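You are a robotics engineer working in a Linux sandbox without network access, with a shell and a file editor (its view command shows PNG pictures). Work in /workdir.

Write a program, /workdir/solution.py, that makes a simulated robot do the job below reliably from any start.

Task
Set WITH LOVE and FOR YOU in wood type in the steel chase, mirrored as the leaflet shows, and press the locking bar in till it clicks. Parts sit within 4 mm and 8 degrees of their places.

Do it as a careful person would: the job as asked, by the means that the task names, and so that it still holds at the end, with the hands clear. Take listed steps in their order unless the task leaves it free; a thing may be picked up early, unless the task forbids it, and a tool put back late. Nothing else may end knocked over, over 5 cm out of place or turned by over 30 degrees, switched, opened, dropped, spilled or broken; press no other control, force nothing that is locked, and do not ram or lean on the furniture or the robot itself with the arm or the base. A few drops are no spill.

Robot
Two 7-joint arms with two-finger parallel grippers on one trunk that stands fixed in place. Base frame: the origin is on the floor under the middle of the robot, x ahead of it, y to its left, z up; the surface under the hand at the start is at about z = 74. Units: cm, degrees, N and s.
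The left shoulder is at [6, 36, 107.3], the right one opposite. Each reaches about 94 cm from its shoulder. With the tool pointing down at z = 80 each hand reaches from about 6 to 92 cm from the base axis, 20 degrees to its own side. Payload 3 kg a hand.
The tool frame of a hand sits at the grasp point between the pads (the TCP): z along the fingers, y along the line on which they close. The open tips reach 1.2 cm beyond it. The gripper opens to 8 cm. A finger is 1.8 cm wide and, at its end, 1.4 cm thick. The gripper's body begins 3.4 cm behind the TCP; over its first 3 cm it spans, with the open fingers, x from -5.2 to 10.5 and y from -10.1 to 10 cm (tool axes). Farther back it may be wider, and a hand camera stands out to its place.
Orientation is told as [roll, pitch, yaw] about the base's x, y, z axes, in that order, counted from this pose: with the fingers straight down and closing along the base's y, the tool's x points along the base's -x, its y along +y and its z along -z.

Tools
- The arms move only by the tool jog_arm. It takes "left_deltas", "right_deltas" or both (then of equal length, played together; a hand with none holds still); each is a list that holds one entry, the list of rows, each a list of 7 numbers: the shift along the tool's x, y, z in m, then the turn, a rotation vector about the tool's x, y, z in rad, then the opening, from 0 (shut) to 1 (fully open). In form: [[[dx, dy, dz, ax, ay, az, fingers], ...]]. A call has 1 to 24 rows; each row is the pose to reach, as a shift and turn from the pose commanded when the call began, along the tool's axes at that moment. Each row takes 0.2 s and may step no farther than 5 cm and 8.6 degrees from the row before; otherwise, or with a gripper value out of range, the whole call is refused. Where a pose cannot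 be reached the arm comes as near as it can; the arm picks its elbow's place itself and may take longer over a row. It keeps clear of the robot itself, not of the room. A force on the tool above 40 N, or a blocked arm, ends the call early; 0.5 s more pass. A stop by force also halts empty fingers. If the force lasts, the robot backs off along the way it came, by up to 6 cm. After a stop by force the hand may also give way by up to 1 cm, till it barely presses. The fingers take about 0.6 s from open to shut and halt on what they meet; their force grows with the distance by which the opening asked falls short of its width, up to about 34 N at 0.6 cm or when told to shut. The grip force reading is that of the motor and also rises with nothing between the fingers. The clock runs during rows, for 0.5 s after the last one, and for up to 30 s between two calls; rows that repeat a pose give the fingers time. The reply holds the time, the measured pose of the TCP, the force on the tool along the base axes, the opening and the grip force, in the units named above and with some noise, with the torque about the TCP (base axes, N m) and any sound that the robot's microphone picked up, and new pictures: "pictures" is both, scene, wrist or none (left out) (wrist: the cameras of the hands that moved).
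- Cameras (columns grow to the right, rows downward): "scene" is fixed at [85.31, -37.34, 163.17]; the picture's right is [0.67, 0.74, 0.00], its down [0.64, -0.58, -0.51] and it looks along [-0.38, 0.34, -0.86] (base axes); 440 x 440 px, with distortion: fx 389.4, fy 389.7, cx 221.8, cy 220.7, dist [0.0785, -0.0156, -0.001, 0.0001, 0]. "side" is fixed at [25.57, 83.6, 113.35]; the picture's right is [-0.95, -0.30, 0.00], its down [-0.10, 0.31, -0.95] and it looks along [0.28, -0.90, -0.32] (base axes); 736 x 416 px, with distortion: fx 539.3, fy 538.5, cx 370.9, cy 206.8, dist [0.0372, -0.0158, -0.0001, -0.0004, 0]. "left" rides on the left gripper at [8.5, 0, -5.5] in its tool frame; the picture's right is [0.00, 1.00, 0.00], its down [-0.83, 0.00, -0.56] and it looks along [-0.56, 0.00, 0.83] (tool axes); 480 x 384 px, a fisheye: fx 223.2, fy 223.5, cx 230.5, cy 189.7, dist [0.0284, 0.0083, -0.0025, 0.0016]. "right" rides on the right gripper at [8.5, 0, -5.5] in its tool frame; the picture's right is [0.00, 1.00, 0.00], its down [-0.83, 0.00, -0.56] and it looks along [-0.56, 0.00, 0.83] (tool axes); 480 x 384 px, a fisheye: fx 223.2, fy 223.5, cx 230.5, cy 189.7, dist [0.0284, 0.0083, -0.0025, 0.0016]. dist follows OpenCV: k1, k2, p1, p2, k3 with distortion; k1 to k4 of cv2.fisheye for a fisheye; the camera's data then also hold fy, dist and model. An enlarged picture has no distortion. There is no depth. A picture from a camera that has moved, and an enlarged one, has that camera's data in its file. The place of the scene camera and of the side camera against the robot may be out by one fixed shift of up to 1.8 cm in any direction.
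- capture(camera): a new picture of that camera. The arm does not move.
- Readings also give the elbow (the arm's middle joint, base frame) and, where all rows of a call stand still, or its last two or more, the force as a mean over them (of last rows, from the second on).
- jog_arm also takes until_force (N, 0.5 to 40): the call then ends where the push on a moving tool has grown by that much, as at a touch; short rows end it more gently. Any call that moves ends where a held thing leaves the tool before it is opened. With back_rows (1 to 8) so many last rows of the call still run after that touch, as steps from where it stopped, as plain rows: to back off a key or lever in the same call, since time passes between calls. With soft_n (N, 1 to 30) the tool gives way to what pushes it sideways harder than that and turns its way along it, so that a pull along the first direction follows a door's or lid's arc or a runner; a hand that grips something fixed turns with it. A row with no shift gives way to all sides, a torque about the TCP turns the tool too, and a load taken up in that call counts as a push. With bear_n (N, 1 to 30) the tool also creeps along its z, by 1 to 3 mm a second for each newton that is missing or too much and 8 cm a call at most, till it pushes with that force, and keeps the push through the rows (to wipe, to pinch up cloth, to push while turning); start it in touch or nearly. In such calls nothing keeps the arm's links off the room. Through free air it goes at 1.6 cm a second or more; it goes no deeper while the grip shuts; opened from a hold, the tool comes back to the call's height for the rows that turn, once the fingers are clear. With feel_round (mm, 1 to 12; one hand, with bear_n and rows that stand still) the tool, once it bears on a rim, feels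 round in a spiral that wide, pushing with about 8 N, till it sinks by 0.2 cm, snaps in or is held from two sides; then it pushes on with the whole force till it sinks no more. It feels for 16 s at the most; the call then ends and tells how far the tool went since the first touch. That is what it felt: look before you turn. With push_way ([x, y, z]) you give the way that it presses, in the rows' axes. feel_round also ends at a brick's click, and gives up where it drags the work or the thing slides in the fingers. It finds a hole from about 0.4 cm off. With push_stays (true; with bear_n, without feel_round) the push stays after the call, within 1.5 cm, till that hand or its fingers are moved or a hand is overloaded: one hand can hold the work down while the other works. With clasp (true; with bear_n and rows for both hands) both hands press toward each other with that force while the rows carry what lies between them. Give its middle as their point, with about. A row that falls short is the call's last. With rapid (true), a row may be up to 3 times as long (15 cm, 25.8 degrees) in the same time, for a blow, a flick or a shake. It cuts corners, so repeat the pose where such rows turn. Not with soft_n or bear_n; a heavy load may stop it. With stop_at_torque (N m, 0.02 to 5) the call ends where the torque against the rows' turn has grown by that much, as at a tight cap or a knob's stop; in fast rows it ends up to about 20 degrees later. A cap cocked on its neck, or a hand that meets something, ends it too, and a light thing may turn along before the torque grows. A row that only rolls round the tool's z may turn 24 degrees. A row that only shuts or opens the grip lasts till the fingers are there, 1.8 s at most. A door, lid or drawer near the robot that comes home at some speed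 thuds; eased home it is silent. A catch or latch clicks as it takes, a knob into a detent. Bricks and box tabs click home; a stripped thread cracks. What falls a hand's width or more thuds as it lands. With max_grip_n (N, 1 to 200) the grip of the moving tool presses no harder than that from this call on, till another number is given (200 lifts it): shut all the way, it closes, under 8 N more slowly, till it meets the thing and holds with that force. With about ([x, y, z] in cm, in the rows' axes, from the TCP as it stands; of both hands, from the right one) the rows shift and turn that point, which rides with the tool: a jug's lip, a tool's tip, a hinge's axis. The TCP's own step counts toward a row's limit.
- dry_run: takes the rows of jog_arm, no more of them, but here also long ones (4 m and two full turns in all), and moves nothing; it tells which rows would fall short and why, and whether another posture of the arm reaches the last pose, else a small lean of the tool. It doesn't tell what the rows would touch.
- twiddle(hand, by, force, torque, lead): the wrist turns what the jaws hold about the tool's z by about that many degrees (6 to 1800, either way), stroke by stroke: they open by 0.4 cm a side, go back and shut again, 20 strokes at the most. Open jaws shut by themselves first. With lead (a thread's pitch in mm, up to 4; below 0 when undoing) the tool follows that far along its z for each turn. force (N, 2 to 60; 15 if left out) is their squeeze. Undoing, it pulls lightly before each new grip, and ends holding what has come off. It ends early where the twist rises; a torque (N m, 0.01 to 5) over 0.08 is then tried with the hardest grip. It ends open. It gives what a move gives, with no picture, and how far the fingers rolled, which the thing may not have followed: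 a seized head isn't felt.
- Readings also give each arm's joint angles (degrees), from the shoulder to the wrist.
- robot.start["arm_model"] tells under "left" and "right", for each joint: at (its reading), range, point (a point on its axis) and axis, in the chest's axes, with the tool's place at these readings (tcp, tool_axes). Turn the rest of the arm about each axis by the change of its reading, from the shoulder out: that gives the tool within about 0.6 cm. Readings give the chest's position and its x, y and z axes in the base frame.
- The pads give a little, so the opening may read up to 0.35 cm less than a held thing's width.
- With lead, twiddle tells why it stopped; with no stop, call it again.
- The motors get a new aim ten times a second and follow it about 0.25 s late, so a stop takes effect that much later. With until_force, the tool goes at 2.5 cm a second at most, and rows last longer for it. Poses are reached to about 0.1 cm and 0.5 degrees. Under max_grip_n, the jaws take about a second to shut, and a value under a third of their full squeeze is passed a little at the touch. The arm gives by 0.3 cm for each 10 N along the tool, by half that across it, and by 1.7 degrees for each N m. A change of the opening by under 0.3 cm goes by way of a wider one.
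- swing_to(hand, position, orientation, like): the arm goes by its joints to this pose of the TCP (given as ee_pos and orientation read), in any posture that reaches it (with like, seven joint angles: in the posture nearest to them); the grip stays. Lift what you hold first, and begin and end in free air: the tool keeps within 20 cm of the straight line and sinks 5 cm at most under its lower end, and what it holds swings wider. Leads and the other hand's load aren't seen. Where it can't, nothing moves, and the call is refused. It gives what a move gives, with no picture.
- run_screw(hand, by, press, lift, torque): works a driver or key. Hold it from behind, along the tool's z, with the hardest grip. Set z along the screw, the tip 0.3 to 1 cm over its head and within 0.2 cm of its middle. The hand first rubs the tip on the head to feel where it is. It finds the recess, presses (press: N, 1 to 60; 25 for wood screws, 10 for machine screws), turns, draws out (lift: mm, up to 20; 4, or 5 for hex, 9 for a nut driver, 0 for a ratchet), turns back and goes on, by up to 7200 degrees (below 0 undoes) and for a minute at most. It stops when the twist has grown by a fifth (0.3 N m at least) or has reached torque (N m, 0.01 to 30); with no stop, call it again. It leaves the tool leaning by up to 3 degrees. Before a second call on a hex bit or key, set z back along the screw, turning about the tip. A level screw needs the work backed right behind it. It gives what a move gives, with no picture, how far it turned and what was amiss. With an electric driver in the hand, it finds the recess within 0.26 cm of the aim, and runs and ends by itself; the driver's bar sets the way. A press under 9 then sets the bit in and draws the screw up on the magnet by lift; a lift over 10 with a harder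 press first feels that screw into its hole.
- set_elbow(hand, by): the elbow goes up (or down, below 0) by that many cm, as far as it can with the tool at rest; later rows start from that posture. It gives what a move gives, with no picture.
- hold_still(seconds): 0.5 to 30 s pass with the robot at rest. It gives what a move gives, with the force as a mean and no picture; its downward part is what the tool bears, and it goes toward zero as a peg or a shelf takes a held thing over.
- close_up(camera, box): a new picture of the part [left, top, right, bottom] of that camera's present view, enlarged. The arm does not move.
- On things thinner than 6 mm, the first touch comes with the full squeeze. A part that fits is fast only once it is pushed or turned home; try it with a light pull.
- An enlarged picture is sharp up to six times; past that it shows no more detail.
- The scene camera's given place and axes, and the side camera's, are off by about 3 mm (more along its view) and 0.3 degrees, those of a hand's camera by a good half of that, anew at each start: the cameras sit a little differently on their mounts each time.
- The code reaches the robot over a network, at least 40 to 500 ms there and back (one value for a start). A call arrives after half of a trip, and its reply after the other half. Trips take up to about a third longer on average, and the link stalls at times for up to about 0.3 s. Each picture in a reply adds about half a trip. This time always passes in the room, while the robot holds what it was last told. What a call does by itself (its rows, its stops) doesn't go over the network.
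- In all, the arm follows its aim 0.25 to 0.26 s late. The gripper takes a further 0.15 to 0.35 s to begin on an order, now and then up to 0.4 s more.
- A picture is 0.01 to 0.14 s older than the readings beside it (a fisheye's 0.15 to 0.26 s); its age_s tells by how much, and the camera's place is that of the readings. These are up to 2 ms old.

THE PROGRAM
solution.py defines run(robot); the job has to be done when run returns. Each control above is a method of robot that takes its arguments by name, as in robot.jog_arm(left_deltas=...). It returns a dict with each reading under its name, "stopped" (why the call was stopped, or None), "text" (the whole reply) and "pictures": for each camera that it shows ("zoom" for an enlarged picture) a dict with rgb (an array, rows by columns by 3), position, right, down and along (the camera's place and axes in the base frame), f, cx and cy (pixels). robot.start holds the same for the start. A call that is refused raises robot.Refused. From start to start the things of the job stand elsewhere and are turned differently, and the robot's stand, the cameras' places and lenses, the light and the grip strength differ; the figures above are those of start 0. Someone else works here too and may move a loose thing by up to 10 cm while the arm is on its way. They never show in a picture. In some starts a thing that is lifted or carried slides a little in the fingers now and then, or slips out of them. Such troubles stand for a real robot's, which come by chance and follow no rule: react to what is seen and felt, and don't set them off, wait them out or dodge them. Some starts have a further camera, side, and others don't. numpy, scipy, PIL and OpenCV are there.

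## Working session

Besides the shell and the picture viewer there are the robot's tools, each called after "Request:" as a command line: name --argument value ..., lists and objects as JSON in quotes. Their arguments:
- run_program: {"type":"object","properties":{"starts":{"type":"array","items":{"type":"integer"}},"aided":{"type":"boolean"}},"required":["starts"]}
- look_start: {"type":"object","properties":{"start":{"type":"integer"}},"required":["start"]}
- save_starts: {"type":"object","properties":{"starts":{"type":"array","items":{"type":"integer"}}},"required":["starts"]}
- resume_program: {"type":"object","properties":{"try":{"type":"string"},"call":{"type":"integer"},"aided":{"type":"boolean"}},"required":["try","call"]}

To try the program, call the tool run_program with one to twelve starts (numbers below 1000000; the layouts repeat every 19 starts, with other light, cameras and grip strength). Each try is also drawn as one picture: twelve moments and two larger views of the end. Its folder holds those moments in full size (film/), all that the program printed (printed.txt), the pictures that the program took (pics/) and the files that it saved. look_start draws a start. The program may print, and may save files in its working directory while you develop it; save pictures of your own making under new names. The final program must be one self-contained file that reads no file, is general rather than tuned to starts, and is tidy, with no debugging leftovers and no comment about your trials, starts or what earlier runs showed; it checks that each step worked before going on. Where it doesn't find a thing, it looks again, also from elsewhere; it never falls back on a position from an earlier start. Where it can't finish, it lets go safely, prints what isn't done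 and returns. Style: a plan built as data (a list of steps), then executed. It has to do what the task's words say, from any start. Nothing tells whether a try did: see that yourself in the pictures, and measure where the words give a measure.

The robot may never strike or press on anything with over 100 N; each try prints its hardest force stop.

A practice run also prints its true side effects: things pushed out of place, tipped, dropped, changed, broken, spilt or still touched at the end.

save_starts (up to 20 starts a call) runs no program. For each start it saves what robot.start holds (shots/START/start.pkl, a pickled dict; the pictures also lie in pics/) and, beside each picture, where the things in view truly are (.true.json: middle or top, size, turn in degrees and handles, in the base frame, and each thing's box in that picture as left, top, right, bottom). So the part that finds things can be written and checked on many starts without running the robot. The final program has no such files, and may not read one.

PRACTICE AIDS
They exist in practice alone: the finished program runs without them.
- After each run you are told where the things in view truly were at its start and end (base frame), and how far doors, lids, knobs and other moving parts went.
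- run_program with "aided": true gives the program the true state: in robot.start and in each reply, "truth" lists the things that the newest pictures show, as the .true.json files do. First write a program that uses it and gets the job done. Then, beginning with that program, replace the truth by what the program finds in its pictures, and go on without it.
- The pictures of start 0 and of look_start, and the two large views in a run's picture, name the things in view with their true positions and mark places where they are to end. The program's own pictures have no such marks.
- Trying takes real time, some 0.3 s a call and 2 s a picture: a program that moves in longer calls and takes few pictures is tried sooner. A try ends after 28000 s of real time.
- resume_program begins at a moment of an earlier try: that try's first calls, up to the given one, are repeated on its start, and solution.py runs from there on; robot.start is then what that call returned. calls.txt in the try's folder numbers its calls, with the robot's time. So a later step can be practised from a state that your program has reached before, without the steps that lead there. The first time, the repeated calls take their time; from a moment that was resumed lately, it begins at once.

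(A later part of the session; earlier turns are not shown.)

```bash
cd /workdir; cat src/a_base.py src/b_const.py
```

```text
import contextlib
import functools
import itertools
import re
from dataclasses import dataclass, field, replace

import cv2
import numpy as np
from scipy.optimize import minimize
from scipy.spatial.transform import Rotation

UP = np.array([0.0, 0.0, 1.0])
DOWNWARD = np.diag([-1.0, 1.0, -1.0])  # the tool's axes at orientation [0, 0, 0]


class Trouble(Exception):
    """A step did not work out; the text says how."""


def turn(axis, degrees):
    return Rotation.from_euler(axis, degrees, degrees=True).as_matrix()


def from_rotvec(vector):
    return Rotation.from_rotvec(vector).as_matrix()


def to_rotvec(matrix):
    return Rotation.from_matrix(matrix).as_rotvec()


def angle_between(a, b):
    """The turn in degrees that takes one set of axes to the other."""
    return np.degrees(np.arccos(np.clip((np.sum(a * b) - 1) / 2, -1, 1)))


def wrap(degrees):
    return (degrees + 180) % 360 - 180


def heading(vector):
    return np.degrees(np.arctan2(vector[1], vector[0]))


def unit(vector):
    return vector / np.linalg.norm(vector, axis=-1, keepdims=True)


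def tool_axes(yaw, lean=0.0):
    """Fingers down at this yaw; a lean above zero raises the hand's camera."""
    return turn('z', yaw) @ DOWNWARD @ turn('y', lean)


@dataclass
class Pose:
    p: np.ndarray
    R: np.ndarray = field(default_factory=lambda: np.eye(3))

    def __matmul__(self, other):
        return Pose(self.p + self.R @ other.p, self.R @ other.R)

    def inverse(self):
        return Pose(-self.R.T @ self.p, self.R.T)

    def out(self, points):
        """Points of this frame, told in the outer frame."""
        return np.asarray(points, float) @ self.R.T + self.p

    def into(self, points):
        """Points of the outer frame, told in this frame."""
        return (np.asarray(points, float) - self.p) @ self.R

    def shifted(self, by):
        return Pose(self.p + by, self.R)

    def raised(self, by):
        return self.shifted(UP * by)

    def backed(self, by):
        """A tool pose drawn back along its fingers."""
        return self.shifted(-self.R[:, 2] * by)


def box_corners(half):
    return np.array(list(itertools.product((-1, 1), repeat=3))) * half


# ---------------------------------------------------------------- the hand and the parts, in cm

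TIP = 1.22           # the fingertips reach this far beyond the TCP
FINGER_WIDTH = 1.8
FINGER_THICKNESS = 1.4
FULL_OPENING = 8.0
WRIST = 21.0         # behind the TCP
REACH = (26, 82)     # from the shoulder to the wrist
GIVE = np.array([0.015, 0.015, 0.03])  # of the arm, for each newton along the tool's axes

# The chase's frame: origin in the middle, level with the top of its walls; x across the lines.
CHASE_INSIDE = np.array([4.42, 9.29])  # half sides
CHASE_WALL = 1.23
CHASE_DEPTH = 0.9
NOTCH_X, NOTCH_HALF, NOTCH_DEPTH = -0.94, 0.84, 0.72
MAT_BELOW, TABLE_BELOW = 1.2, 2.1      # under the top of the chase's walls
LEAFLET_HALF = np.array([16.0, 22.5, 8.0])  # up the sheet, across it, and into its stand

SPACING_BAR, LOCKING_BAR = 'spacing bar', 'locking bar'
BARS = {SPACING_BAR: ('brown', (19.9, 1.6, 1.2)), LOCKING_BAR: ('green', (18.4, 1.8, 1.2))}
KNOB_WIDTH, KNOB_HEIGHT = 1.6, 2.0

TABLE_HEIGHT = 74.0  # roughly
FAR_LINE, NEAR_LINE, LOCKING_X = 1.34, -3.08, 3.4
HOVER = 6.0          # the hand looks at a thing from this far over its hold

# Where the left hand stands to look, from the chase: offset, yaw and lean. The right is mirrored.
CHASE_STATIONS = [((-13, 12, 22), 0, 0), ((-3, 0, 13), 10, 10), ((0, 2, 14), 90, 0), ((-1, 0, 16), 90, 30), ((0, 0, 12), 170, 0)]
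SURVEY_STATIONS = [((-16, 20, 22), 0), ((-5, 32, 22), 90), ((4, 22, 22), 170)]
# Where the TCP may stand, in the tool's axes, from a block that is studied.
STUDY_OFFSETS = np.array([(3, 0, -7), (0, 0, -8), (3, 0, -12), (-2, 0, -12), (0, 0, -18)], float)
```

```bash
cd /workdir; cat src/b_const.py | head -3; cat src/c_view.py src/cc_fit.py src/d_chase.py
```

```text
# ---------------------------------------------------------------- the hand and the parts, in cm


# ---------------------------------------------------------------- pictures

CUT_SCALE = 30  # pixels to the cm in a cutout

# Each material as margins that are all above zero where a pixel has its colour. red and yellow
# are log(R/G) and log(G/B), dark is minus the log brightness, all counted from the mat's colour.
MATERIALS = {
    'wood': lambda red, yellow, dark: (8 * (red + yellow - 0.2 - 0.2 * np.clip(dark, -0.45, 0)),
                                       10 * (yellow - 1.15 * red + 0.03), 15 * (red + 0.01),
                                       3 * (1.7 - dark)),
    'brown': lambda red, yellow, dark: (10 * (red - 0.14), 10 * (1.15 * red - 0.03 - yellow),
                                        15 * yellow, 5 * (0.55 - red)),
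    'green': lambda red, yellow, dark: (10 * (yellow - red - 0.13), 10 * (-red - 0.11)),
    'red': lambda red, yellow, dark: (3 * (red - 0.55), 3 * (red - 2.5 * yellow - 0.3)),
    'ink': lambda red, yellow, dark: (3 * (dark - 0.55), 4 * (0.25 - red - yellow)),
}
# The two colour channels whose difference steps up at the border of a material.
CHANNELS = {'wood': (1, 2), 'brown': (0, 1), 'green': (1, 0)}


@dataclass
class Eye:
    """What has been learnt about a hand's camera."""
    mount: Pose                      # as given, in the tool's frame
    error: Pose = field(default_factory=lambda: Pose(np.zeros(3)))
    tint: np.ndarray = field(default_factory=lambda: np.zeros(3))  # log colour of the mat


def camera_pose(picture):
    axes = np.stack([picture['right'], picture['down'], picture['along']], axis=1)
    return Pose(np.array(picture['position'], float), Rotation.from_matrix(axes).as_matrix())


def behind_hand(lens, points, opening):
    """Whether the fingers or the palm hide points from the lens, all in the tool's frame."""
    ray, hidden = points - lens, False
    for x in (1.1, -1.1):
        share = (lens[0] - x) / np.maximum(-ray[..., 0], 1e-6)
        out = np.abs(lens[1] + ray[..., 1] * share) - opening / 2
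        up = TIP - (lens[2] + ray[..., 2] * share)
        finger = (up > -0.3) & (out > -0.15) & (out < FINGER_THICKNESS + 0.4 + 0.4 * up)
        hidden = hidden | (share < 1) & (finger | (up > 3.9) & (x > 0))
    return hidden


class View:
    """A picture of a hand's camera, with its geometry and its colour maps."""

    def __init__(self, picture, eye, opening, given=None):
        self.rgb = np.asarray(picture['rgb'])
        self.eye, self.opening = eye, opening
        self.given = given or camera_pose(picture)
        self.tool = self.given @ eye.mount.inverse()
        self.focal = np.array([picture['f'], picture.get('fy', picture['f'])])
        self.centre = np.array([picture['cx'], picture['cy']])
        self.fisheye = picture['dist'] if picture.get('model') == 'fisheye' else None
        self.size = np.array(self.rgb.shape[1::-1])
        self.maps = {}

    @property
    def pose(self):
        return self.given @ self.eye.error

    def sharpness(self, point):
        """Pixels to the cm at a point."""
        return self.focal[0] / np.linalg.norm(point - self.pose.p, axis=-1)

    def project(self, points):
        local = self.pose.into(points)
        across, depth = local[..., :2], local[..., 2:]
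        if self.fisheye is None:
            return self.centre + self.focal * across / np.maximum(depth, 1e-3)
        radius = np.linalg.norm(across, axis=-1, keepdims=True) + 1e-9
        angle = np.arctan2(radius, depth)
        bent = angle * np.polyval([*self.fisheye[::-1], 1], angle ** 2)
        return self.centre + self.focal * across * bent / radius

    def shows(self, points):
        """Whether points lie in the picture, clear of the hand."""
        pixels = self.project(points)
        inside = np.all((pixels > 1) & (pixels < self.size - 2), axis=-1)
        if self.fisheye is not None:
            inside &= np.linalg.norm(pixels - self.centre, axis=-1) < 1.1 * self.focal[0]
        return inside & ~behind_hand(self.eye.mount.p, self.tool.into(points), self.opening)

    def paint(self, image, outlines, value):
        loops = [np.round(self.project(loop).clip(-2000, 2000) * 16).astype(np.int32)
                 for loop in outlines]
        cv2.fillPoly(image, loops, value, shift=4)

    def paint_solid(self, image, corners, value):
        pixels = np.round(self.project(corners).clip(-2000, 2000) * 16).astype(np.int32)
        cv2.fillConvexPoly(image, cv2.convexHull(pixels), value, shift=4)

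    def cover(self, things, rim=1):
        """A mask of the pixels that these things take, with a rim of so many pixels."""
        image = np.zeros(self.size[::-1], np.uint8)
        for thing in things:
            for pose, half in thing.boxes():
                corners = pose.out(box_corners(half))
                if self.pose.into(corners)[:, 2].min() > 0:
                    self.paint_solid(image, corners, 1)
        return cv2.dilate(image, np.ones((2 * rim + 1, 2 * rim + 1)))

    def sample(self, image, points):
        """Values of an image of this view at a two-dimensional array of points."""
        pixels = self.project(points).astype(np.float32)
        return cv2.remap(image, pixels, None, cv2.INTER_LINEAR, borderMode=cv2.BORDER_REPLICATE)

    def map(self, name):
        """How much each pixel looks like this material, from 0 to 1."""
        if name not in self.maps:
            self.maps[name] = self.judge(name)
        return self.maps[name]

    def judge(self, name):
        if name == 'face':
            return np.maximum(self.map('ink'), self.map('red'))
        smooth = cv2.GaussianBlur(self.rgb.astype(np.float32), (0, 0), 0.7)
        logs = np.log(smooth + 6) - self.eye.tint.astype(np.float32)
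        dark = -logs.mean(axis=2)
        if name == 'dark':  # not bounded: minus the brightness, that of the mat being 1
            return -np.exp(-dark)
        margins = MATERIALS[name](logs[..., 0] - logs[..., 1], logs[..., 1] - logs[..., 2], dark)
        rough = np.clip(0.5 + np.min(margins, axis=0), 0, 1)
        if self.fisheye is not None or name not in CHANNELS:
            return rough
        # Blur leaves a border half way up the step in colour.
        square, mask = np.ones((5, 5)), (rough > 0.5).astype(np.uint8)
        step = np.subtract(*(np.exp(logs[..., k]) for k in CHANNELS[name]))
        low, high = cv2.erode(step, square), cv2.dilate(step, square)
        border = (step - low) / np.maximum(high - low, 0.04)
        return np.where(cv2.erode(mask, square), 1, border * cv2.dilate(mask, np.ones((3, 3))))


class Cutout(View):
    """The part of a view round a point, as a camera aimed there would show it."""

    def __init__(self, view, point, radius):
        camera, side = view.pose, int(2 * radius * CUT_SCALE)
        distance = np.linalg.norm(point - camera.p)
        along = (point - camera.p) / distance
        right = unit(np.cross(camera.R[:, 1], along))
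        self.given = Pose(camera.p, np.stack([right, np.cross(along, right), along], axis=1))
        self.eye, self.fisheye, self.maps = Eye(None, tint=view.eye.tint), None, {}
        self.focal = np.full(2, CUT_SCALE * distance)
        self.centre, self.size = np.full(2, (side - 1) / 2), np.full(2, side)
        cells = side // 2
        half = (side / 2) * (1 - 1 / cells) / CUT_SCALE
        sheet = level_grid((0, 0), (half, half), distance, 2 * half / (cells - 1))
        sheet = self.given.out(sheet.swapaxes(0, 1))
        pixels = cv2.resize(view.project(sheet).astype(np.float32), (2 * side, 2 * side))
        self.rgb = cv2.resize(cv2.remap(view.rgb, pixels, None, cv2.INTER_LINEAR), (side, side),
                              interpolation=cv2.INTER_AREA)
        self.usable = cv2.resize(view.shows(sheet).astype(np.float32), (side, side)) > 0.99

    @property
    def pose(self):
        return self.given

    def shows(self, points):
        pixels = np.round(self.project(points)).astype(int)
        inside = np.all((pixels > 1) & (pixels < self.size - 2), axis=-1)
        pixels = pixels.clip(0, self.size - 1)
        return inside & self.usable[pixels[..., 1], pixels[..., 0]]


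def level_grid(centre, half, z, step):
    """Points of a level plane; x runs along the first index and y along the second."""
    xs, ys = (c + np.arange(-h, h + step / 2, step) for c, h in zip(centre, half))
    return np.stack([*np.meshgrid(xs, ys, indexing='ij'), np.full((len(xs), len(ys)), z)], -1)


def patches(mask, grid):
    """The points of a grid, grouped by the connected parts of a mask."""
    count, labels = cv2.connectedComponents(mask.astype(np.uint8))
    return [grid[labels == k] for k in range(1, count)]


def morph(mask, operation, width):
    disc = cv2.getStructuringElement(cv2.MORPH_ELLIPSE, (width, width))
    return cv2.morphologyEx(mask.astype(np.uint8), operation, disc) > 0


def seen_share(views, grid, test):
    """For each point, the share of the views showing it in which it passes a test."""
    shown = np.array([view.shows(grid) for view in views])
    passed = np.array([test(view) for view in views])
    return (shown * passed).sum(0) / np.maximum(shown.sum(0), 1)


# ---------------------------------------------------------------- fitting models to edges

def edge(start, end, out, facing, spacing, trim=0.08):
    """Rows of point, tangent, the way out of the material, and two ways that face the viewer."""
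    start, end = np.array(start, float), np.array(end, float)
    count = max(1, round(np.linalg.norm(end - start) / spacing))
    shares = trim + (1 - 2 * trim) * (np.arange(count) + 0.5) / count
    tangent = unit(end - start)
    return [[start + s * (end - start), tangent, out, *facing] for s in shares]


@functools.cache
def unit_box_edges(counts):
    rows, axes = [], np.eye(3)
    for a, b, c in itertools.permutations(range(3)):
        for seen, hidden in itertools.product((axes[a], -axes[a]), (axes[b], -axes[b])):
            rows += edge(seen + hidden - axes[c], seen + hidden + axes[c], hidden,
                         (seen, -hidden), 2 / counts[c])
    return np.array(rows, float)


def box_edges(half):
    """Edges of a box; each counts where it is a part of the outline."""
    rows = unit_box_edges(tuple(np.round(6 * half ** 0.6).astype(int))).copy()
    rows[:, 0] *= half
    return rows


def outline_points(view, pose, edges):
    """The points of a model's edges that a view shows as borders, and the ways across them."""
    points = pose.out(edges[:, 0])
    tangent, out, first, second = (edges[:, k] @ pose.R.T for k in range(1, 5))
    sight = unit(view.pose.p - points)
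    used = (np.sum(first * sight, 1) > 0.02) & (np.sum(second * sight, 1) > 0)
    used &= view.shows(points)
    across = unit(np.cross(tangent[used], sight[used]))
    return points[used], across * np.where(np.sum(across * out[used], 1) < 0, -1, 1)[:, None]


def probe(view, material, pose, edges, reach):
    """Looks across a model's edges for the material's border.

    Gives the edge points, the directions looked along and how far off the border was found."""
    points, across = outline_points(view, pose, edges)
    if not len(points):
        return points, across, np.zeros(0)
    step = max(0.6 / view.sharpness(pose.p), reach / 20)
    offsets = step * np.arange(-int(reach / step) - 3, int(reach / step) + 4)
    values = view.sample(view.map(material), points[:, None] + offsets[:, None] * across[:, None])
    drop, offsets = values[:, :-4] - values[:, 4:], offsets[2:-2]
    best = np.argmax(drop / (1 + (offsets / reach) ** 2), axis=1)
    peak = drop[np.arange(len(best)), best]
    near = np.abs(np.arange(len(offsets)) - best[:, None]) <= 3
    weights = near * np.maximum(drop - 0.5 * peak[:, None], 0) + 1e-9
    found = peak > (0.1 if material == 'dark' else 0.25)
    return points[found], across[found], (weights @ offsets / weights.sum(1))[found]


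def robust_solve(rows, gaps, prior_rows, prior_gaps, scale):
    """Least squares in which far-off edge points count little. Priors come ready weighted."""
    step = np.zeros(prior_rows.shape[1])
    for widen in (3, 1.5, 1):
        weights = 1 / (1 + ((gaps - rows @ step) / (scale * widen)) ** 2) / (3 * scale) ** 2
        step = np.linalg.solve(rows.T @ (rows * weights[:, None]) + prior_rows.T @ prior_rows,
                               rows.T @ (gaps * weights) + prior_rows.T @ prior_gaps)
    return step


def motion_rows(points, across, centre):
    return np.hstack([across, np.cross(points - centre, across)])


def moved(pose, step):
    return Pose(pose.p + step[:3], from_rotvec(step[3:6]) @ pose.R)


def resting(floor, slack):
    """A prior that lays a box flat on a floor, to within slack."""
    def prior(pose, half):
        k = np.argmax(np.abs(pose.R[2]))
        tilt = np.cross(pose.R[:, k] * np.sign(pose.R[2, k]), UP)
        rows = np.zeros((3, 9))
        rows[0, 2], rows[0, 6 + k], rows[1, 3], rows[2, 4] = 1, -1, 1, 1
        return rows / slack, np.array([floor + half[k] - pose.p[2], tilt[0], tilt[1]]) / slack
    return prior


def near(anchor, shifts, turns, axes=np.eye(3)):
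    """A prior that keeps a box by an anchor: within so many cm along and degrees about axes."""
    weights = np.kron(np.eye(2), axes.T) / np.r_[shifts, np.radians(turns)][:, None]

    def prior(pose, _):
        gaps = np.r_[anchor.p - pose.p, to_rotvec(anchor.R @ pose.R.T)]
        return np.hstack([weights, np.zeros((6, 3))]), weights @ gaps
    return prior


def fit_box(views, material, pose, half, reaches, prior=None, play=0.0, edges=None):
    """Fits a box to the borders of a material; its half sides may change by about play."""
    usual = half
    for reach in reaches:
        outline = box_edges(half) if edges is None else edges
        points, across, gaps = map(np.concatenate, zip(
            *(probe(view, material, pose, outline, reach) for view in views)))
        local = pose.into(points)
        growth = np.sign(local) * (np.abs(local) > half - 1e-6) * (across @ pose.R)
        spread = np.r_[[0.6] * 3, [0.6 / half.max()] * 3, play + np.full(3, 1e-5)]
        priors, pulls = np.diag(1 / spread), np.r_[np.zeros(6), usual - half] / spread
        if prior:
            rows, wanted = prior(pose, half)
            priors, pulls = np.vstack([priors, rows]), np.r_[pulls, wanted]
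        step = robust_solve(np.hstack([motion_rows(points, across, pose.p), growth]), gaps,
                            priors, pulls, reach / 5)
        pose, half = moved(pose, step), np.clip(half + step[6:], 0.55 * usual, 1.6 * usual)
    return pose, half


# ---------------------------------------------------------------- the chase

def chase_edges(with_inside):
    (ix, iy), rows = CHASE_INSIDE, []
    ox, oy = CHASE_INSIDE + CHASE_WALL
    floor, x, y = -CHASE_DEPTH * UP, np.eye(3)[0], np.eye(3)[1]
    for s in (1, -1):
        rows += edge((s * ox, -oy, 0), (s * ox, oy, 0), s * x, (UP, -s * x), 0.6)
        rows += edge((-ox, s * oy, 0), (ox, s * oy, 0), s * y, (UP, -s * y), 0.3)
        inner = [((s * ix, 1 - iy, 0), (s * ix, iy - 1, 0), -s * x, 0.6),
                 ((0.7 - ix, s * iy, 0), (NOTCH_X - NOTCH_HALF, s * iy, 0), -s * y, 0.3),
                 ((NOTCH_X + NOTCH_HALF, s * iy, 0), (ix - 0.7, s * iy, 0), -s * y, 0.3)]
        for start, end, out, spacing in inner * with_inside:
            rows += edge(start, end, out, (UP, -out), spacing)
            rows += edge(start + floor, end + floor, out, (UP, out), spacing)
    return np.array(rows, float)


def spot_chase(view, z):
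    """A rough pose of the chase, a dark frame of known size, or None."""
    step = 0.25
    grid = level_grid((55, 0), (34, 40), z - MAT_BELOW / 2, step)
    light = np.log(view.sample(view.rgb, grid).mean(axis=2, dtype=np.float32) + 10)
    window = level_grid((0, 0), (10, 13), 0, step)
    best, pose = 0.4, None
    for yaw in range(-30, 31, 3):
        local = np.abs(window @ turn('z', yaw))[..., :2]
        off_wall = np.max(local - CHASE_INSIDE - CHASE_WALL / 2, axis=-1)
        pattern = np.where(np.abs(off_wall) < CHASE_WALL / 2, -3.0, 1.0 * (np.abs(off_wall) < 2.4))
        scores = cv2.matchTemplate(light, pattern.astype(np.float32), cv2.TM_CCOEFF_NORMED)
        if scores.max() > best:
            corner = np.array(np.unravel_index(scores.argmax(), scores.shape))
            middle = tuple(corner + np.array(window.shape[:2]) // 2)
            best, pose = scores.max(), Pose(grid[middle] + UP * MAT_BELOW / 2, turn('z', yaw))
    return pose


def fit_chase(views, chase, reaches, calibrate):
    """Fits the chase's pose, and if asked the errors of the cameras' mounts, to its edges.

    Gives the pose and the typical distance of the edges from where the model has them."""
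    edges = chase_edges(with_inside=calibrate)
    eyes = list({id(view.eye): view.eye for view in views}.values()) if calibrate else []
    for reach in reaches:
        rows, gaps = [], []
        for view in views:
            points, across, found = probe(view, 'dark', chase, edges, reach)
            camera = view.pose
            own = -motion_rows(camera.into(points), across @ camera.R, 0)
            rows.append(np.hstack([motion_rows(points, across, chase.p)]
                                  + [own * (eye is view.eye) for eye in eyes]))
            gaps.append(found)
        rows, gaps = np.vstack(rows), np.concatenate(gaps)
        spread = [1, 1, 1e-4, 1e-5, 1e-5, 0.1]
        spread += [0.2, 0.2, 0.3, 0.003, 0.003, 0.003] * len(eyes)
        errors = [np.r_[eye.error.p, to_rotvec(eye.error.R)] for eye in eyes]
        pull = -np.concatenate([np.zeros(6), *errors])
        step = robust_solve(rows, gaps, np.diag(1 / np.array(spread)), pull / spread, reach / 6)
        chase = moved(chase, step)
        for k, eye in enumerate(eyes, 1):
            eye.error = eye.error @ Pose(step[6 * k:6 * k + 3], from_rotvec(step[6 * k + 3:6 * k + 6]))
    return chase, np.median(np.abs(gaps)) if len(gaps) > 25 else np.inf


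def mat_colour(view, chase):
    """The log colour of the mat round the chase."""
    grid = level_grid(chase.p[:2], CHASE_INSIDE + 5, chase.p[2] - MAT_BELOW, 0.5)
    clear = np.any(np.abs(chase.into(grid))[..., :2] > CHASE_INSIDE + 3, axis=-1) & view.shows(grid)
    return np.median(np.log(view.sample(view.rgb, grid)[clear] + 6.0), axis=0)
```

```bash
cd /workdir; cat src/f_bench.py src/g_type.py
```

```text
# ---------------------------------------------------------------- the mat, the leaflet, the bars

@dataclass(eq=False)
class Slab:
    """A box that stays where it is."""
    pose: Pose
    half: np.ndarray

    def boxes(self):
        return [(self.pose, self.half)]


def box_distance(points, pose, half):
    """How far points are from a box; below zero inside it."""
    over = np.abs(pose.into(points)) - half
    return np.linalg.norm(np.maximum(over, 0), axis=-1) + np.minimum(over.max(axis=-1), 0)


def chase_walls(chase):
    slabs, (ix, iy) = [], CHASE_INSIDE
    for s in (1, -1):
        for middle, half in (((s * (ix + CHASE_WALL / 2), 0), (CHASE_WALL / 2, iy + CHASE_WALL)),
                             ((0, s * (iy + CHASE_WALL / 2)), (ix, CHASE_WALL / 2))):
            slabs.append(Slab(chase @ Pose(np.array([*middle, -1.0])), np.array([*half, 1.0])))
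    return slabs + [Slab(chase @ Pose(-UP * (CHASE_DEPTH + 1)), np.array([ix, iy, 1.0]))]


def find_mat_and_table(views, chase):
    """Outward from the chase it gets light where the mat ends, and dark where the table does."""
    local = level_grid((0, 0), (40, 70), -TABLE_BELOW, 0.25)
    grid, off_chase = chase.out(local), np.max(np.abs(local[..., :2]) - CHASE_INSIDE, axis=-1)
    levels = seen_share(views, grid, lambda view: view.sample(
        view.map('dark') * (view.map('wood') - 1), grid))
    dull = np.median(levels[(off_chase > 3) & (off_chase < 5)])
    light = levels > (dull + np.median(levels[levels > 1.2 * dull])) / 2
    mat, table = np.zeros((2, 2, 3)) + [(0, 0, -TABLE_BELOW), (0, 0, -MAT_BELOW)]
    for k, (end, way) in itertools.product((0, 1), enumerate((-1, 1))):
        band = np.abs(local[..., 1 - k].mean(k)) < (25, 15)[k]
        places = local[..., k].mean(1 - k) * way
        shares = light.compress(band, 1 - k).mean(1 - k)
        rim = places[(places > CHASE_INSIDE[k] + 3) & (shares > 0.35)].min(initial=40)
        mat[end, k] = way * rim
        table[end, k] = way * places[(places > rim + 2) & (shares < 0.1)].min(initial=70)
    table[0, 2], table[1] = -50, (50, table[1, 1], 50)  # the leaflet hides the far edge
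    mat, table = ((chase @ Pose((low + high) / 2), (high - low) / 2) for low, high in (mat, table))
    mat = fit_box(views, 'dark', *mat, (1.5, 1.0, 0.5), resting(chase.p[2] - TABLE_BELOW, 1e-3),
                  np.array([1, 1, 0]))
    return Slab(*mat), Slab(*table)


def find_leaflet(views, chase):
    """The leaflet leans back behind the chase: the plane on which its pictures agree."""
    def plane(back, yaw, lean):
        return Pose(chase.p + (back, 0, -TABLE_BELOW), turn('z', yaw) @ turn('y', lean - 90))

    def strokes(view, points, blur):
        """The upright strokes of the print, and where the view shows them."""
        shade = cv2.GaussianBlur(view.sample(view.map('dark'), points), (0, 0), blur)
        shown = morph(view.shows(points), cv2.MORPH_ERODE, 5)
        slope = np.gradient(shade, axis=1)
        return np.sign(slope) * np.sqrt(np.maximum(np.abs(slope) - 0.02, 0)), shown

    def likeness(guess, sheet, blur):
        layers = [strokes(view, plane(*guess).out(sheet), blur) for view in views]
        pairs = [(a * both, b * both) for (a, one), (b, other) in itertools.combinations(layers, 2)
                 for both in [one & other]]
        return sum(a * b for a, b in pairs), sum(a * a + b * b for a, b in pairs) / 2

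    def misfit(guess, blur):
        shared, whole = likeness(guess, middle_part, blur)
        return -shared.sum() / (whole.sum() + 1)

    middle_part = level_grid((16, 0), (14, 18), 0, 0.6)
    guesses = itertools.product(np.arange(8, 30, 1.0), (-8, 0, 8), range(10, 55, 5))
    best = min((minimize(misfit, guess, args=(0.7,), method='Nelder-Mead', options={
        'initial_simplex': guess + np.vstack([np.zeros(3), np.diag([1, 3, 3])]), 'xatol': 0.05})
        for guess in sorted(guesses, key=lambda guess: misfit(guess, 1.5))[:4]),
        key=lambda result: result.fun)
    if best.fun > -0.5:
        return None
    sheet = level_grid((16, 0), (14, 50), 0, 0.5)
    shared, whole = (part.sum(axis=0) for part in likeness(best.x, sheet, 0.7))
    printed = np.convolve(2 * shared - whole, np.ones(int(4 * LEAFLET_HALF[1]) - 7), 'same')
    middle = sheet[0, printed > 0.98 * printed.max(), 1].mean()
    return Slab(plane(*best.x) @ Pose(np.array([LEAFLET_HALF[0], middle, 0.3 - LEAFLET_HALF[2]])),
                LEAFLET_HALF)


@dataclass(eq=False)
class Bar:
    """Its frame: origin in the middle of its body, x along it, z up."""
    sort: str
    pose: Pose
    is_set: bool = False
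    rivals, upright, most_misfit = (), True, 0.45

    @property
    def material(self):
        return BARS[self.sort][0]

    @property
    def half(self):
        return np.array(BARS[self.sort][1]) / 2

    def boxes(self):
        knob = [(self.pose @ Pose(UP * (self.half[2] + KNOB_HEIGHT / 2)),
                 np.array([KNOB_WIDTH, KNOB_WIDTH, KNOB_HEIGHT]) / 2)]
        return [(self.pose, self.half)] + knob * (self.sort == LOCKING_BAR)

    def fitted(self, views, reaches, prior=None):
        pose, _ = fit_box(views, self.material, self.pose, self.half, reaches, prior)
        return replace(self, pose=pose)

    def misfit(self, views):
        """The share of its outline in these views that isn't where its colour ends."""
        edges, met, expected = box_edges(self.half), 0, 0
        for view in views:
            gaps = probe(view, self.material, self.pose, edges, 0.4)[2]
            met += np.sum(np.abs(gaps) < 0.08 + 0.7 / view.sharpness(self.pose.p))
            expected += len(outline_points(view, self.pose, edges)[0])
        return 1 - met / expected if expected > 15 else 1.0


def spot_bar(sort, views, grid):
    """The bar of this sort, roughly, if it lies among the points of a grid."""
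    material, (length, width, _) = BARS[sort]
    share = seen_share(views, grid, lambda view: view.sample(view.map(material), grid))
    step = grid[1, 0, 0] - grid[0, 0, 0]
    for part in sorted(patches(morph(share > 0.55, cv2.MORPH_CLOSE, int(3 / step)), grid),
                       key=len, reverse=True):
        middle, sides, angle = cv2.minAreaRect(part[:, :2].astype(np.float32))
        if 0.75 * length < max(sides) < 1.2 * length and min(sides) < 2.5 * width:
            yaw = angle if sides[0] > sides[1] else angle + 90
            return Bar(sort, Pose(np.array([*middle, np.median(part[:, 2])]), turn('z', yaw)))
    return None


# ---------------------------------------------------------------- the wood type

# A block's frame: origin in the middle of its body, y toward the letter's top, z out of its face.
BLOCK_DEPTH, BODY_HEIGHT, SPACE_HEIGHT, RELIEF = 2.5, 2.12, 2.0, 0.18
SPACE, HEART = 'space', 'heart'
HALF_TURN_ALIKE = ('H', 'I', 'O', 'S', SPACE)


def both_sides(*right_half):
    return [*right_half, *((-x, y) for x, y in reversed(right_half) if x)]


# Each sort's width and the outlines of its face as it prints, in tenths of a mm.
SORTS = {
    SPACE: (139, []),
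    HEART: (209, [both_sides((0, 58), (14, 76), (39, 86), (71, 80), (89, 55), (88, 20), (71, -8),
                             (28, -48), (0, -82))]),
    'A': (239, [both_sides((66, 103), (101, -103), (32, -103), (22, -69)),
                both_sides((0, 70), (24, -40))]),
    'E': (189, [[(-75, 103), (71, 103), (71, 67), (-4, 67), (-4, 21), (68, 21), (68, -13),
                 (-4, -13), (-4, -67), (75, -67), (75, -103), (-75, -103)]]),
    'F': (189, [[(-75, 103), (75, 103), (75, 67), (0, 67), (0, 27), (71, 27), (71, -8), (0, -8),
                 (0, -103), (-75, -103)]]),
    'H': (219, [both_sides((20, 27), (20, 103), (91, 103), (91, -103), (20, -103), (20, -8))]),
    'I': (129, [both_sides((36, 103), (36, -103))]),
    'L': (189, [[(-76, 103), (-4, 103), (-4, -70), (76, -70), (76, -103), (-76, -103)]]),
    'O': (219, [both_sides((31, 103), (78, 88), (92, 58), (92, -58), (78, -88), (31, -103)),
                both_sides((0, 75), (20, 58), (20, -58), (0, -75))]),
    'R': (209, [[(-87, 103), (53, 103), (86, 79), (85, 30), (64, 7), (81, -17), (81, -103),
                 (17, -103), (17, -7), (-16, -7), (-16, -103), (-87, -103)],
                [(-16, 72), (22, 66), (22, 27), (-16, 22)]]),
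    'S': (199, [[(-49, 101), (42, 101), (79, 73), (76, 43), (22, 46), (0, 75), (-24, 46), (73, -8),
                 (86, -55), (53, -102), (-44, -102), (-81, -75), (-83, -30), (-23, -33), (-2, -80),
                 (27, -41), (-74, 23), (-87, 67)]]),
    'T': (199, [both_sides((82, 103), (82, 67), (36, 67), (36, -103))]),
    'U': (219, [both_sides((0, -74), (20, -57), (20, 103), (92, 103), (92, -55), (77, -90),
                           (31, -102))]),
    'V': (219, [both_sides((0, -45), (28, 103), (92, 103), (50, -103))]),
    'W': (319, [both_sides((30, 103), (54, -33), (77, 103), (141, 103), (104, -103), (21, -103),
                           (0, 3))]),
    'Y': (209, [both_sides((0, 28), (22, 103), (87, 103), (34, -29), (32, -103))]),
}
QUARTER_TURNS = Rotation.create_group('O').as_matrix().round()


@functools.cache
def body_half(sort):
    return np.array([SORTS[sort][0] / 100, BLOCK_DEPTH,
                     SPACE_HEIGHT if sort == SPACE else BODY_HEIGHT]) / 2


@functools.cache
def face_outlines(sort):
    """The mirrored outlines at the foot of the relief, each with the wood to its right."""
    loops = []
    for k, outline in enumerate(SORTS[sort][1]):
        loop = np.array([(-x / 100, y / 100, body_half(sort)[2]) for x, y in outline])
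        anticlockwise = np.cross(loop, np.roll(loop, -1, axis=0))[:, 2].sum() > 0
        loops.append(loop if anticlockwise == (k == 0) else loop[::-1])
    return loops


@functools.cache
def block_edges(sort):
    """Where the wood ends: at the body's outline and against the relief."""
    rows = list(box_edges(body_half(sort)))
    for loop in face_outlines(sort):
        for start, end in zip(loop, np.roll(loop, -1, axis=0)):
            inward = np.cross(UP, unit(end - start))
            rows += edge(start, end, inward, (UP, -inward), 0.35, 0.15)
            rows += edge(start + UP * RELIEF, end + UP * RELIEF, inward, (UP, inward), 0.35, 0.15)
    return np.array(rows, float)


@dataclass(eq=False)
class Block:
    sort: str
    pose: Pose
    rivals: tuple = ()  # other guesses at it that the pictures don't rule out
    is_studied: bool = False
    is_staged: bool = False
    is_set: bool = False
    material, most_misfit = 'wood', 0.2

    @property
    def half(self):
        return body_half(self.sort)

    @property
    def upright(self):
        return self.pose.R[2, 2] > 0.8

    def boxes(self):
        relief = UP * RELIEF / 2 * (self.sort != SPACE)
        return [(self.pose @ Pose(relief), self.half + relief)]

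    def labels(self, view):
        """A picture of it: 1 where wood shows, 2 where the relief does."""
        image = np.zeros(view.size[::-1], np.uint8)
        behind = self.pose.into(view.pose.p)[2] < self.half[2]
        if not behind:
            view.paint_solid(image, self.pose.out(box_corners(self.half)), 1)
        for rise in np.linspace(0, RELIEF, 3):
            view.paint(image, [self.pose.out(loop + UP * rise)
                               for loop in face_outlines(self.sort)], 2)
        if behind:
            view.paint_solid(image, self.pose.out(box_corners(self.half)), 1)
        return image

    def gain(self, views):
        """The area, in square cm, in which these cutouts bear it out, less where they don't."""
        total = 0.0
        for view in views:
            labels = self.labels(view) * view.usable
            total += (2 * view.map('wood')[labels == 1] - 1).sum()
            total += (view.map('red' if self.sort == HEART else 'ink')[labels == 2] - 0.5).sum()
        face_down = self.sort != SPACE and self.pose.R[2, 2] < -0.8  # it looks like a space
        return total / CUT_SCALE ** 2 - 0.5 * face_down

    def misfit(self, views):
        """The share of wrong pixels in it and in a band round it."""
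        wrong = area = 0
        for view in views:
            labels = self.labels(view)
            counted = (cv2.dilate(labels, np.ones((9, 9))) > 0) & view.usable
            wrong += np.sum(((view.map('wood') > 0.5) != (labels == 1)) & counted)
            area += np.sum((labels > 0) & view.usable)
        return wrong / area if area > 2 * CUT_SCALE ** 2 else 1.0

    def is_misread(self, views):
        """Whether these cutouts clearly show another sort, or this one another way up."""
        return any(not same_way_up(guess, self) and guess.gain(views) > self.gain(views) + 0.3
                   for guess in read_box(views, self.pose, self.half))

    def fitted(self, views, reaches, prior=None):
        pose, _ = fit_box(views, 'wood', self.pose, self.half, reaches, prior,
                          edges=block_edges(self.sort))
        return replace(self, pose=pose)


def same_way_up(a, b):
    """Whether two guesses at one block come to the same, given the sort's symmetry."""
    cosines = np.sum(a.pose.R * b.pose.R, axis=0)
    if a.sort == SPACE:
        cosines = np.abs(cosines)
    elif a.sort in HALF_TURN_ALIKE:
        cosines[:2] = np.abs(cosines[:2])
    return a.sort == b.sort and cosines.min() > 0.8


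def cutouts(views, point, others):
    """The sharpest part round a point from each standpoint, with the other things masked."""
    best, around = {}, point + box_corners(np.ones(3))
    for view in views:
        shown, standpoint = view.shows(around).sum(), tuple(view.given.p.round())
        sharpness = min(view.sharpness(point), CUT_SCALE)
        if shown >= 5 and sharpness > 16 and shown * sharpness > best.get(standpoint, (0,))[0]:
            best[standpoint] = shown * sharpness, view
    parts = [Cutout(view, point, 3.3) for _, view in list(best.values())[-5:]]
    for part in parts:
        part.usable &= part.cover(others) == 0
    return parts


def box_gain(views, pose, half):
    """The area of wood that a box covers in these cutouts, less that of the ground."""
    gain = 0.0
    for view in views:
        wood = view.map('wood')
        ground = 1 - np.maximum(wood, view.map('face'))
        gain += (wood - ground)[(view.cover([Slab(pose, half)], 0) > 0) & view.usable].sum()
    return gain


def guess_box(views, seed, tilted):
    """The box of about a block's size that best fits the wood round a seed on the floor."""
    shapes = [(yaw, np.full(3, 1.1)) for yaw in range(0, 90, 30)]
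    shapes += [(yaw, np.array([1.5, 1.1, 1.1])) for yaw in range(15, 180, 45)]
    tilts = [(22, way) for way in range(0, 360, 90)] if tilted else [(0, 0)]
    boxes = []
    for (yaw, half), (tilt, way) in itertools.product(shapes, tilts):
        pose = Pose(seed + UP * (1.4 if tilt else 1.1),
                    turn('z', yaw + way) @ turn('x', tilt) @ turn('z', -way))
        box = fit_box(views, 'wood', pose, half, (0.9, 0.7),
                      None if tilt else resting(seed[2], 0.07), 0.3)
        boxes.append(fit_box(views, 'wood', *box, (0.5, 0.3, 0.2), None, 0.2))
    return max(boxes, key=lambda box: box_gain(views, *box))


def read_box(views, pose, half):
    """Guesses at which sort a box is and which way up, with the best for each side as its face."""
    guesses = [Block(sort, Pose(pose.p, pose.R @ axes)) for sort in SORTS for axes in QUARTER_TURNS
               if np.abs(np.abs(axes) @ body_half(sort) - half).max() < 0.25
               and (sort != SPACE or (pose.R @ axes)[2, 2] > -0.5)]
    best = []
    for guess in sorted(guesses, key=lambda guess: -guess.gain(views)):
        new_side = all(guess.pose.R[:, 2] @ other.pose.R[:, 2] < 0.8 for other in best)
        if new_side or len(best) < 6 and not any(same_way_up(guess, other) for other in best):
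            best.append(guess)
    return [guess.fitted(views, (0.25, 0.15, 0.1)) for guess in best]


def identify(views, seed):
    """The block that stands at a seed on the floor, or None if none fits these cutouts."""
    if len(views) < 2:
        return None
    ranked = []
    for tilted in (False, True):
        ranked += [(guess.gain(views), guess)
                   for guess in read_box(views, *guess_box(views, seed, tilted))]
        ranked.sort(key=lambda pair: -pair[0])
        if ranked and ranked[0][1].misfit(views) < 0.09:
            break
    if not ranked or ranked[0][1].misfit(views) > 0.2:
        return None
    top, best = ranked[0]
    return replace(best, rivals=tuple(guess for gain, guess in ranked
                                      if gain > top - 0.25 and not same_way_up(guess, best)))


def block_votes(views, grid, shown, known):
    """How much each point of a grid looks like the inside of a block that isn't known yet."""
    solid, fresh = [], []
    for view in views:
        taken, wood = view.cover(known), view.map('wood')
        filled = cv2.morphologyEx(np.maximum(wood, taken), cv2.MORPH_CLOSE, np.ones((3, 3)))
        solid.append(view.sample(np.maximum(filled, view.map('face')), grid))
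        fresh.append(view.sample(wood * (1 - taken), grid))
    count = shown.sum(0)
    votes = np.where(shown, solid, 1).min(0) * (shown * fresh).sum(0) / np.maximum(count, 1)
    return cv2.GaussianBlur(votes * (count >= 2), (0, 0), 2)
```

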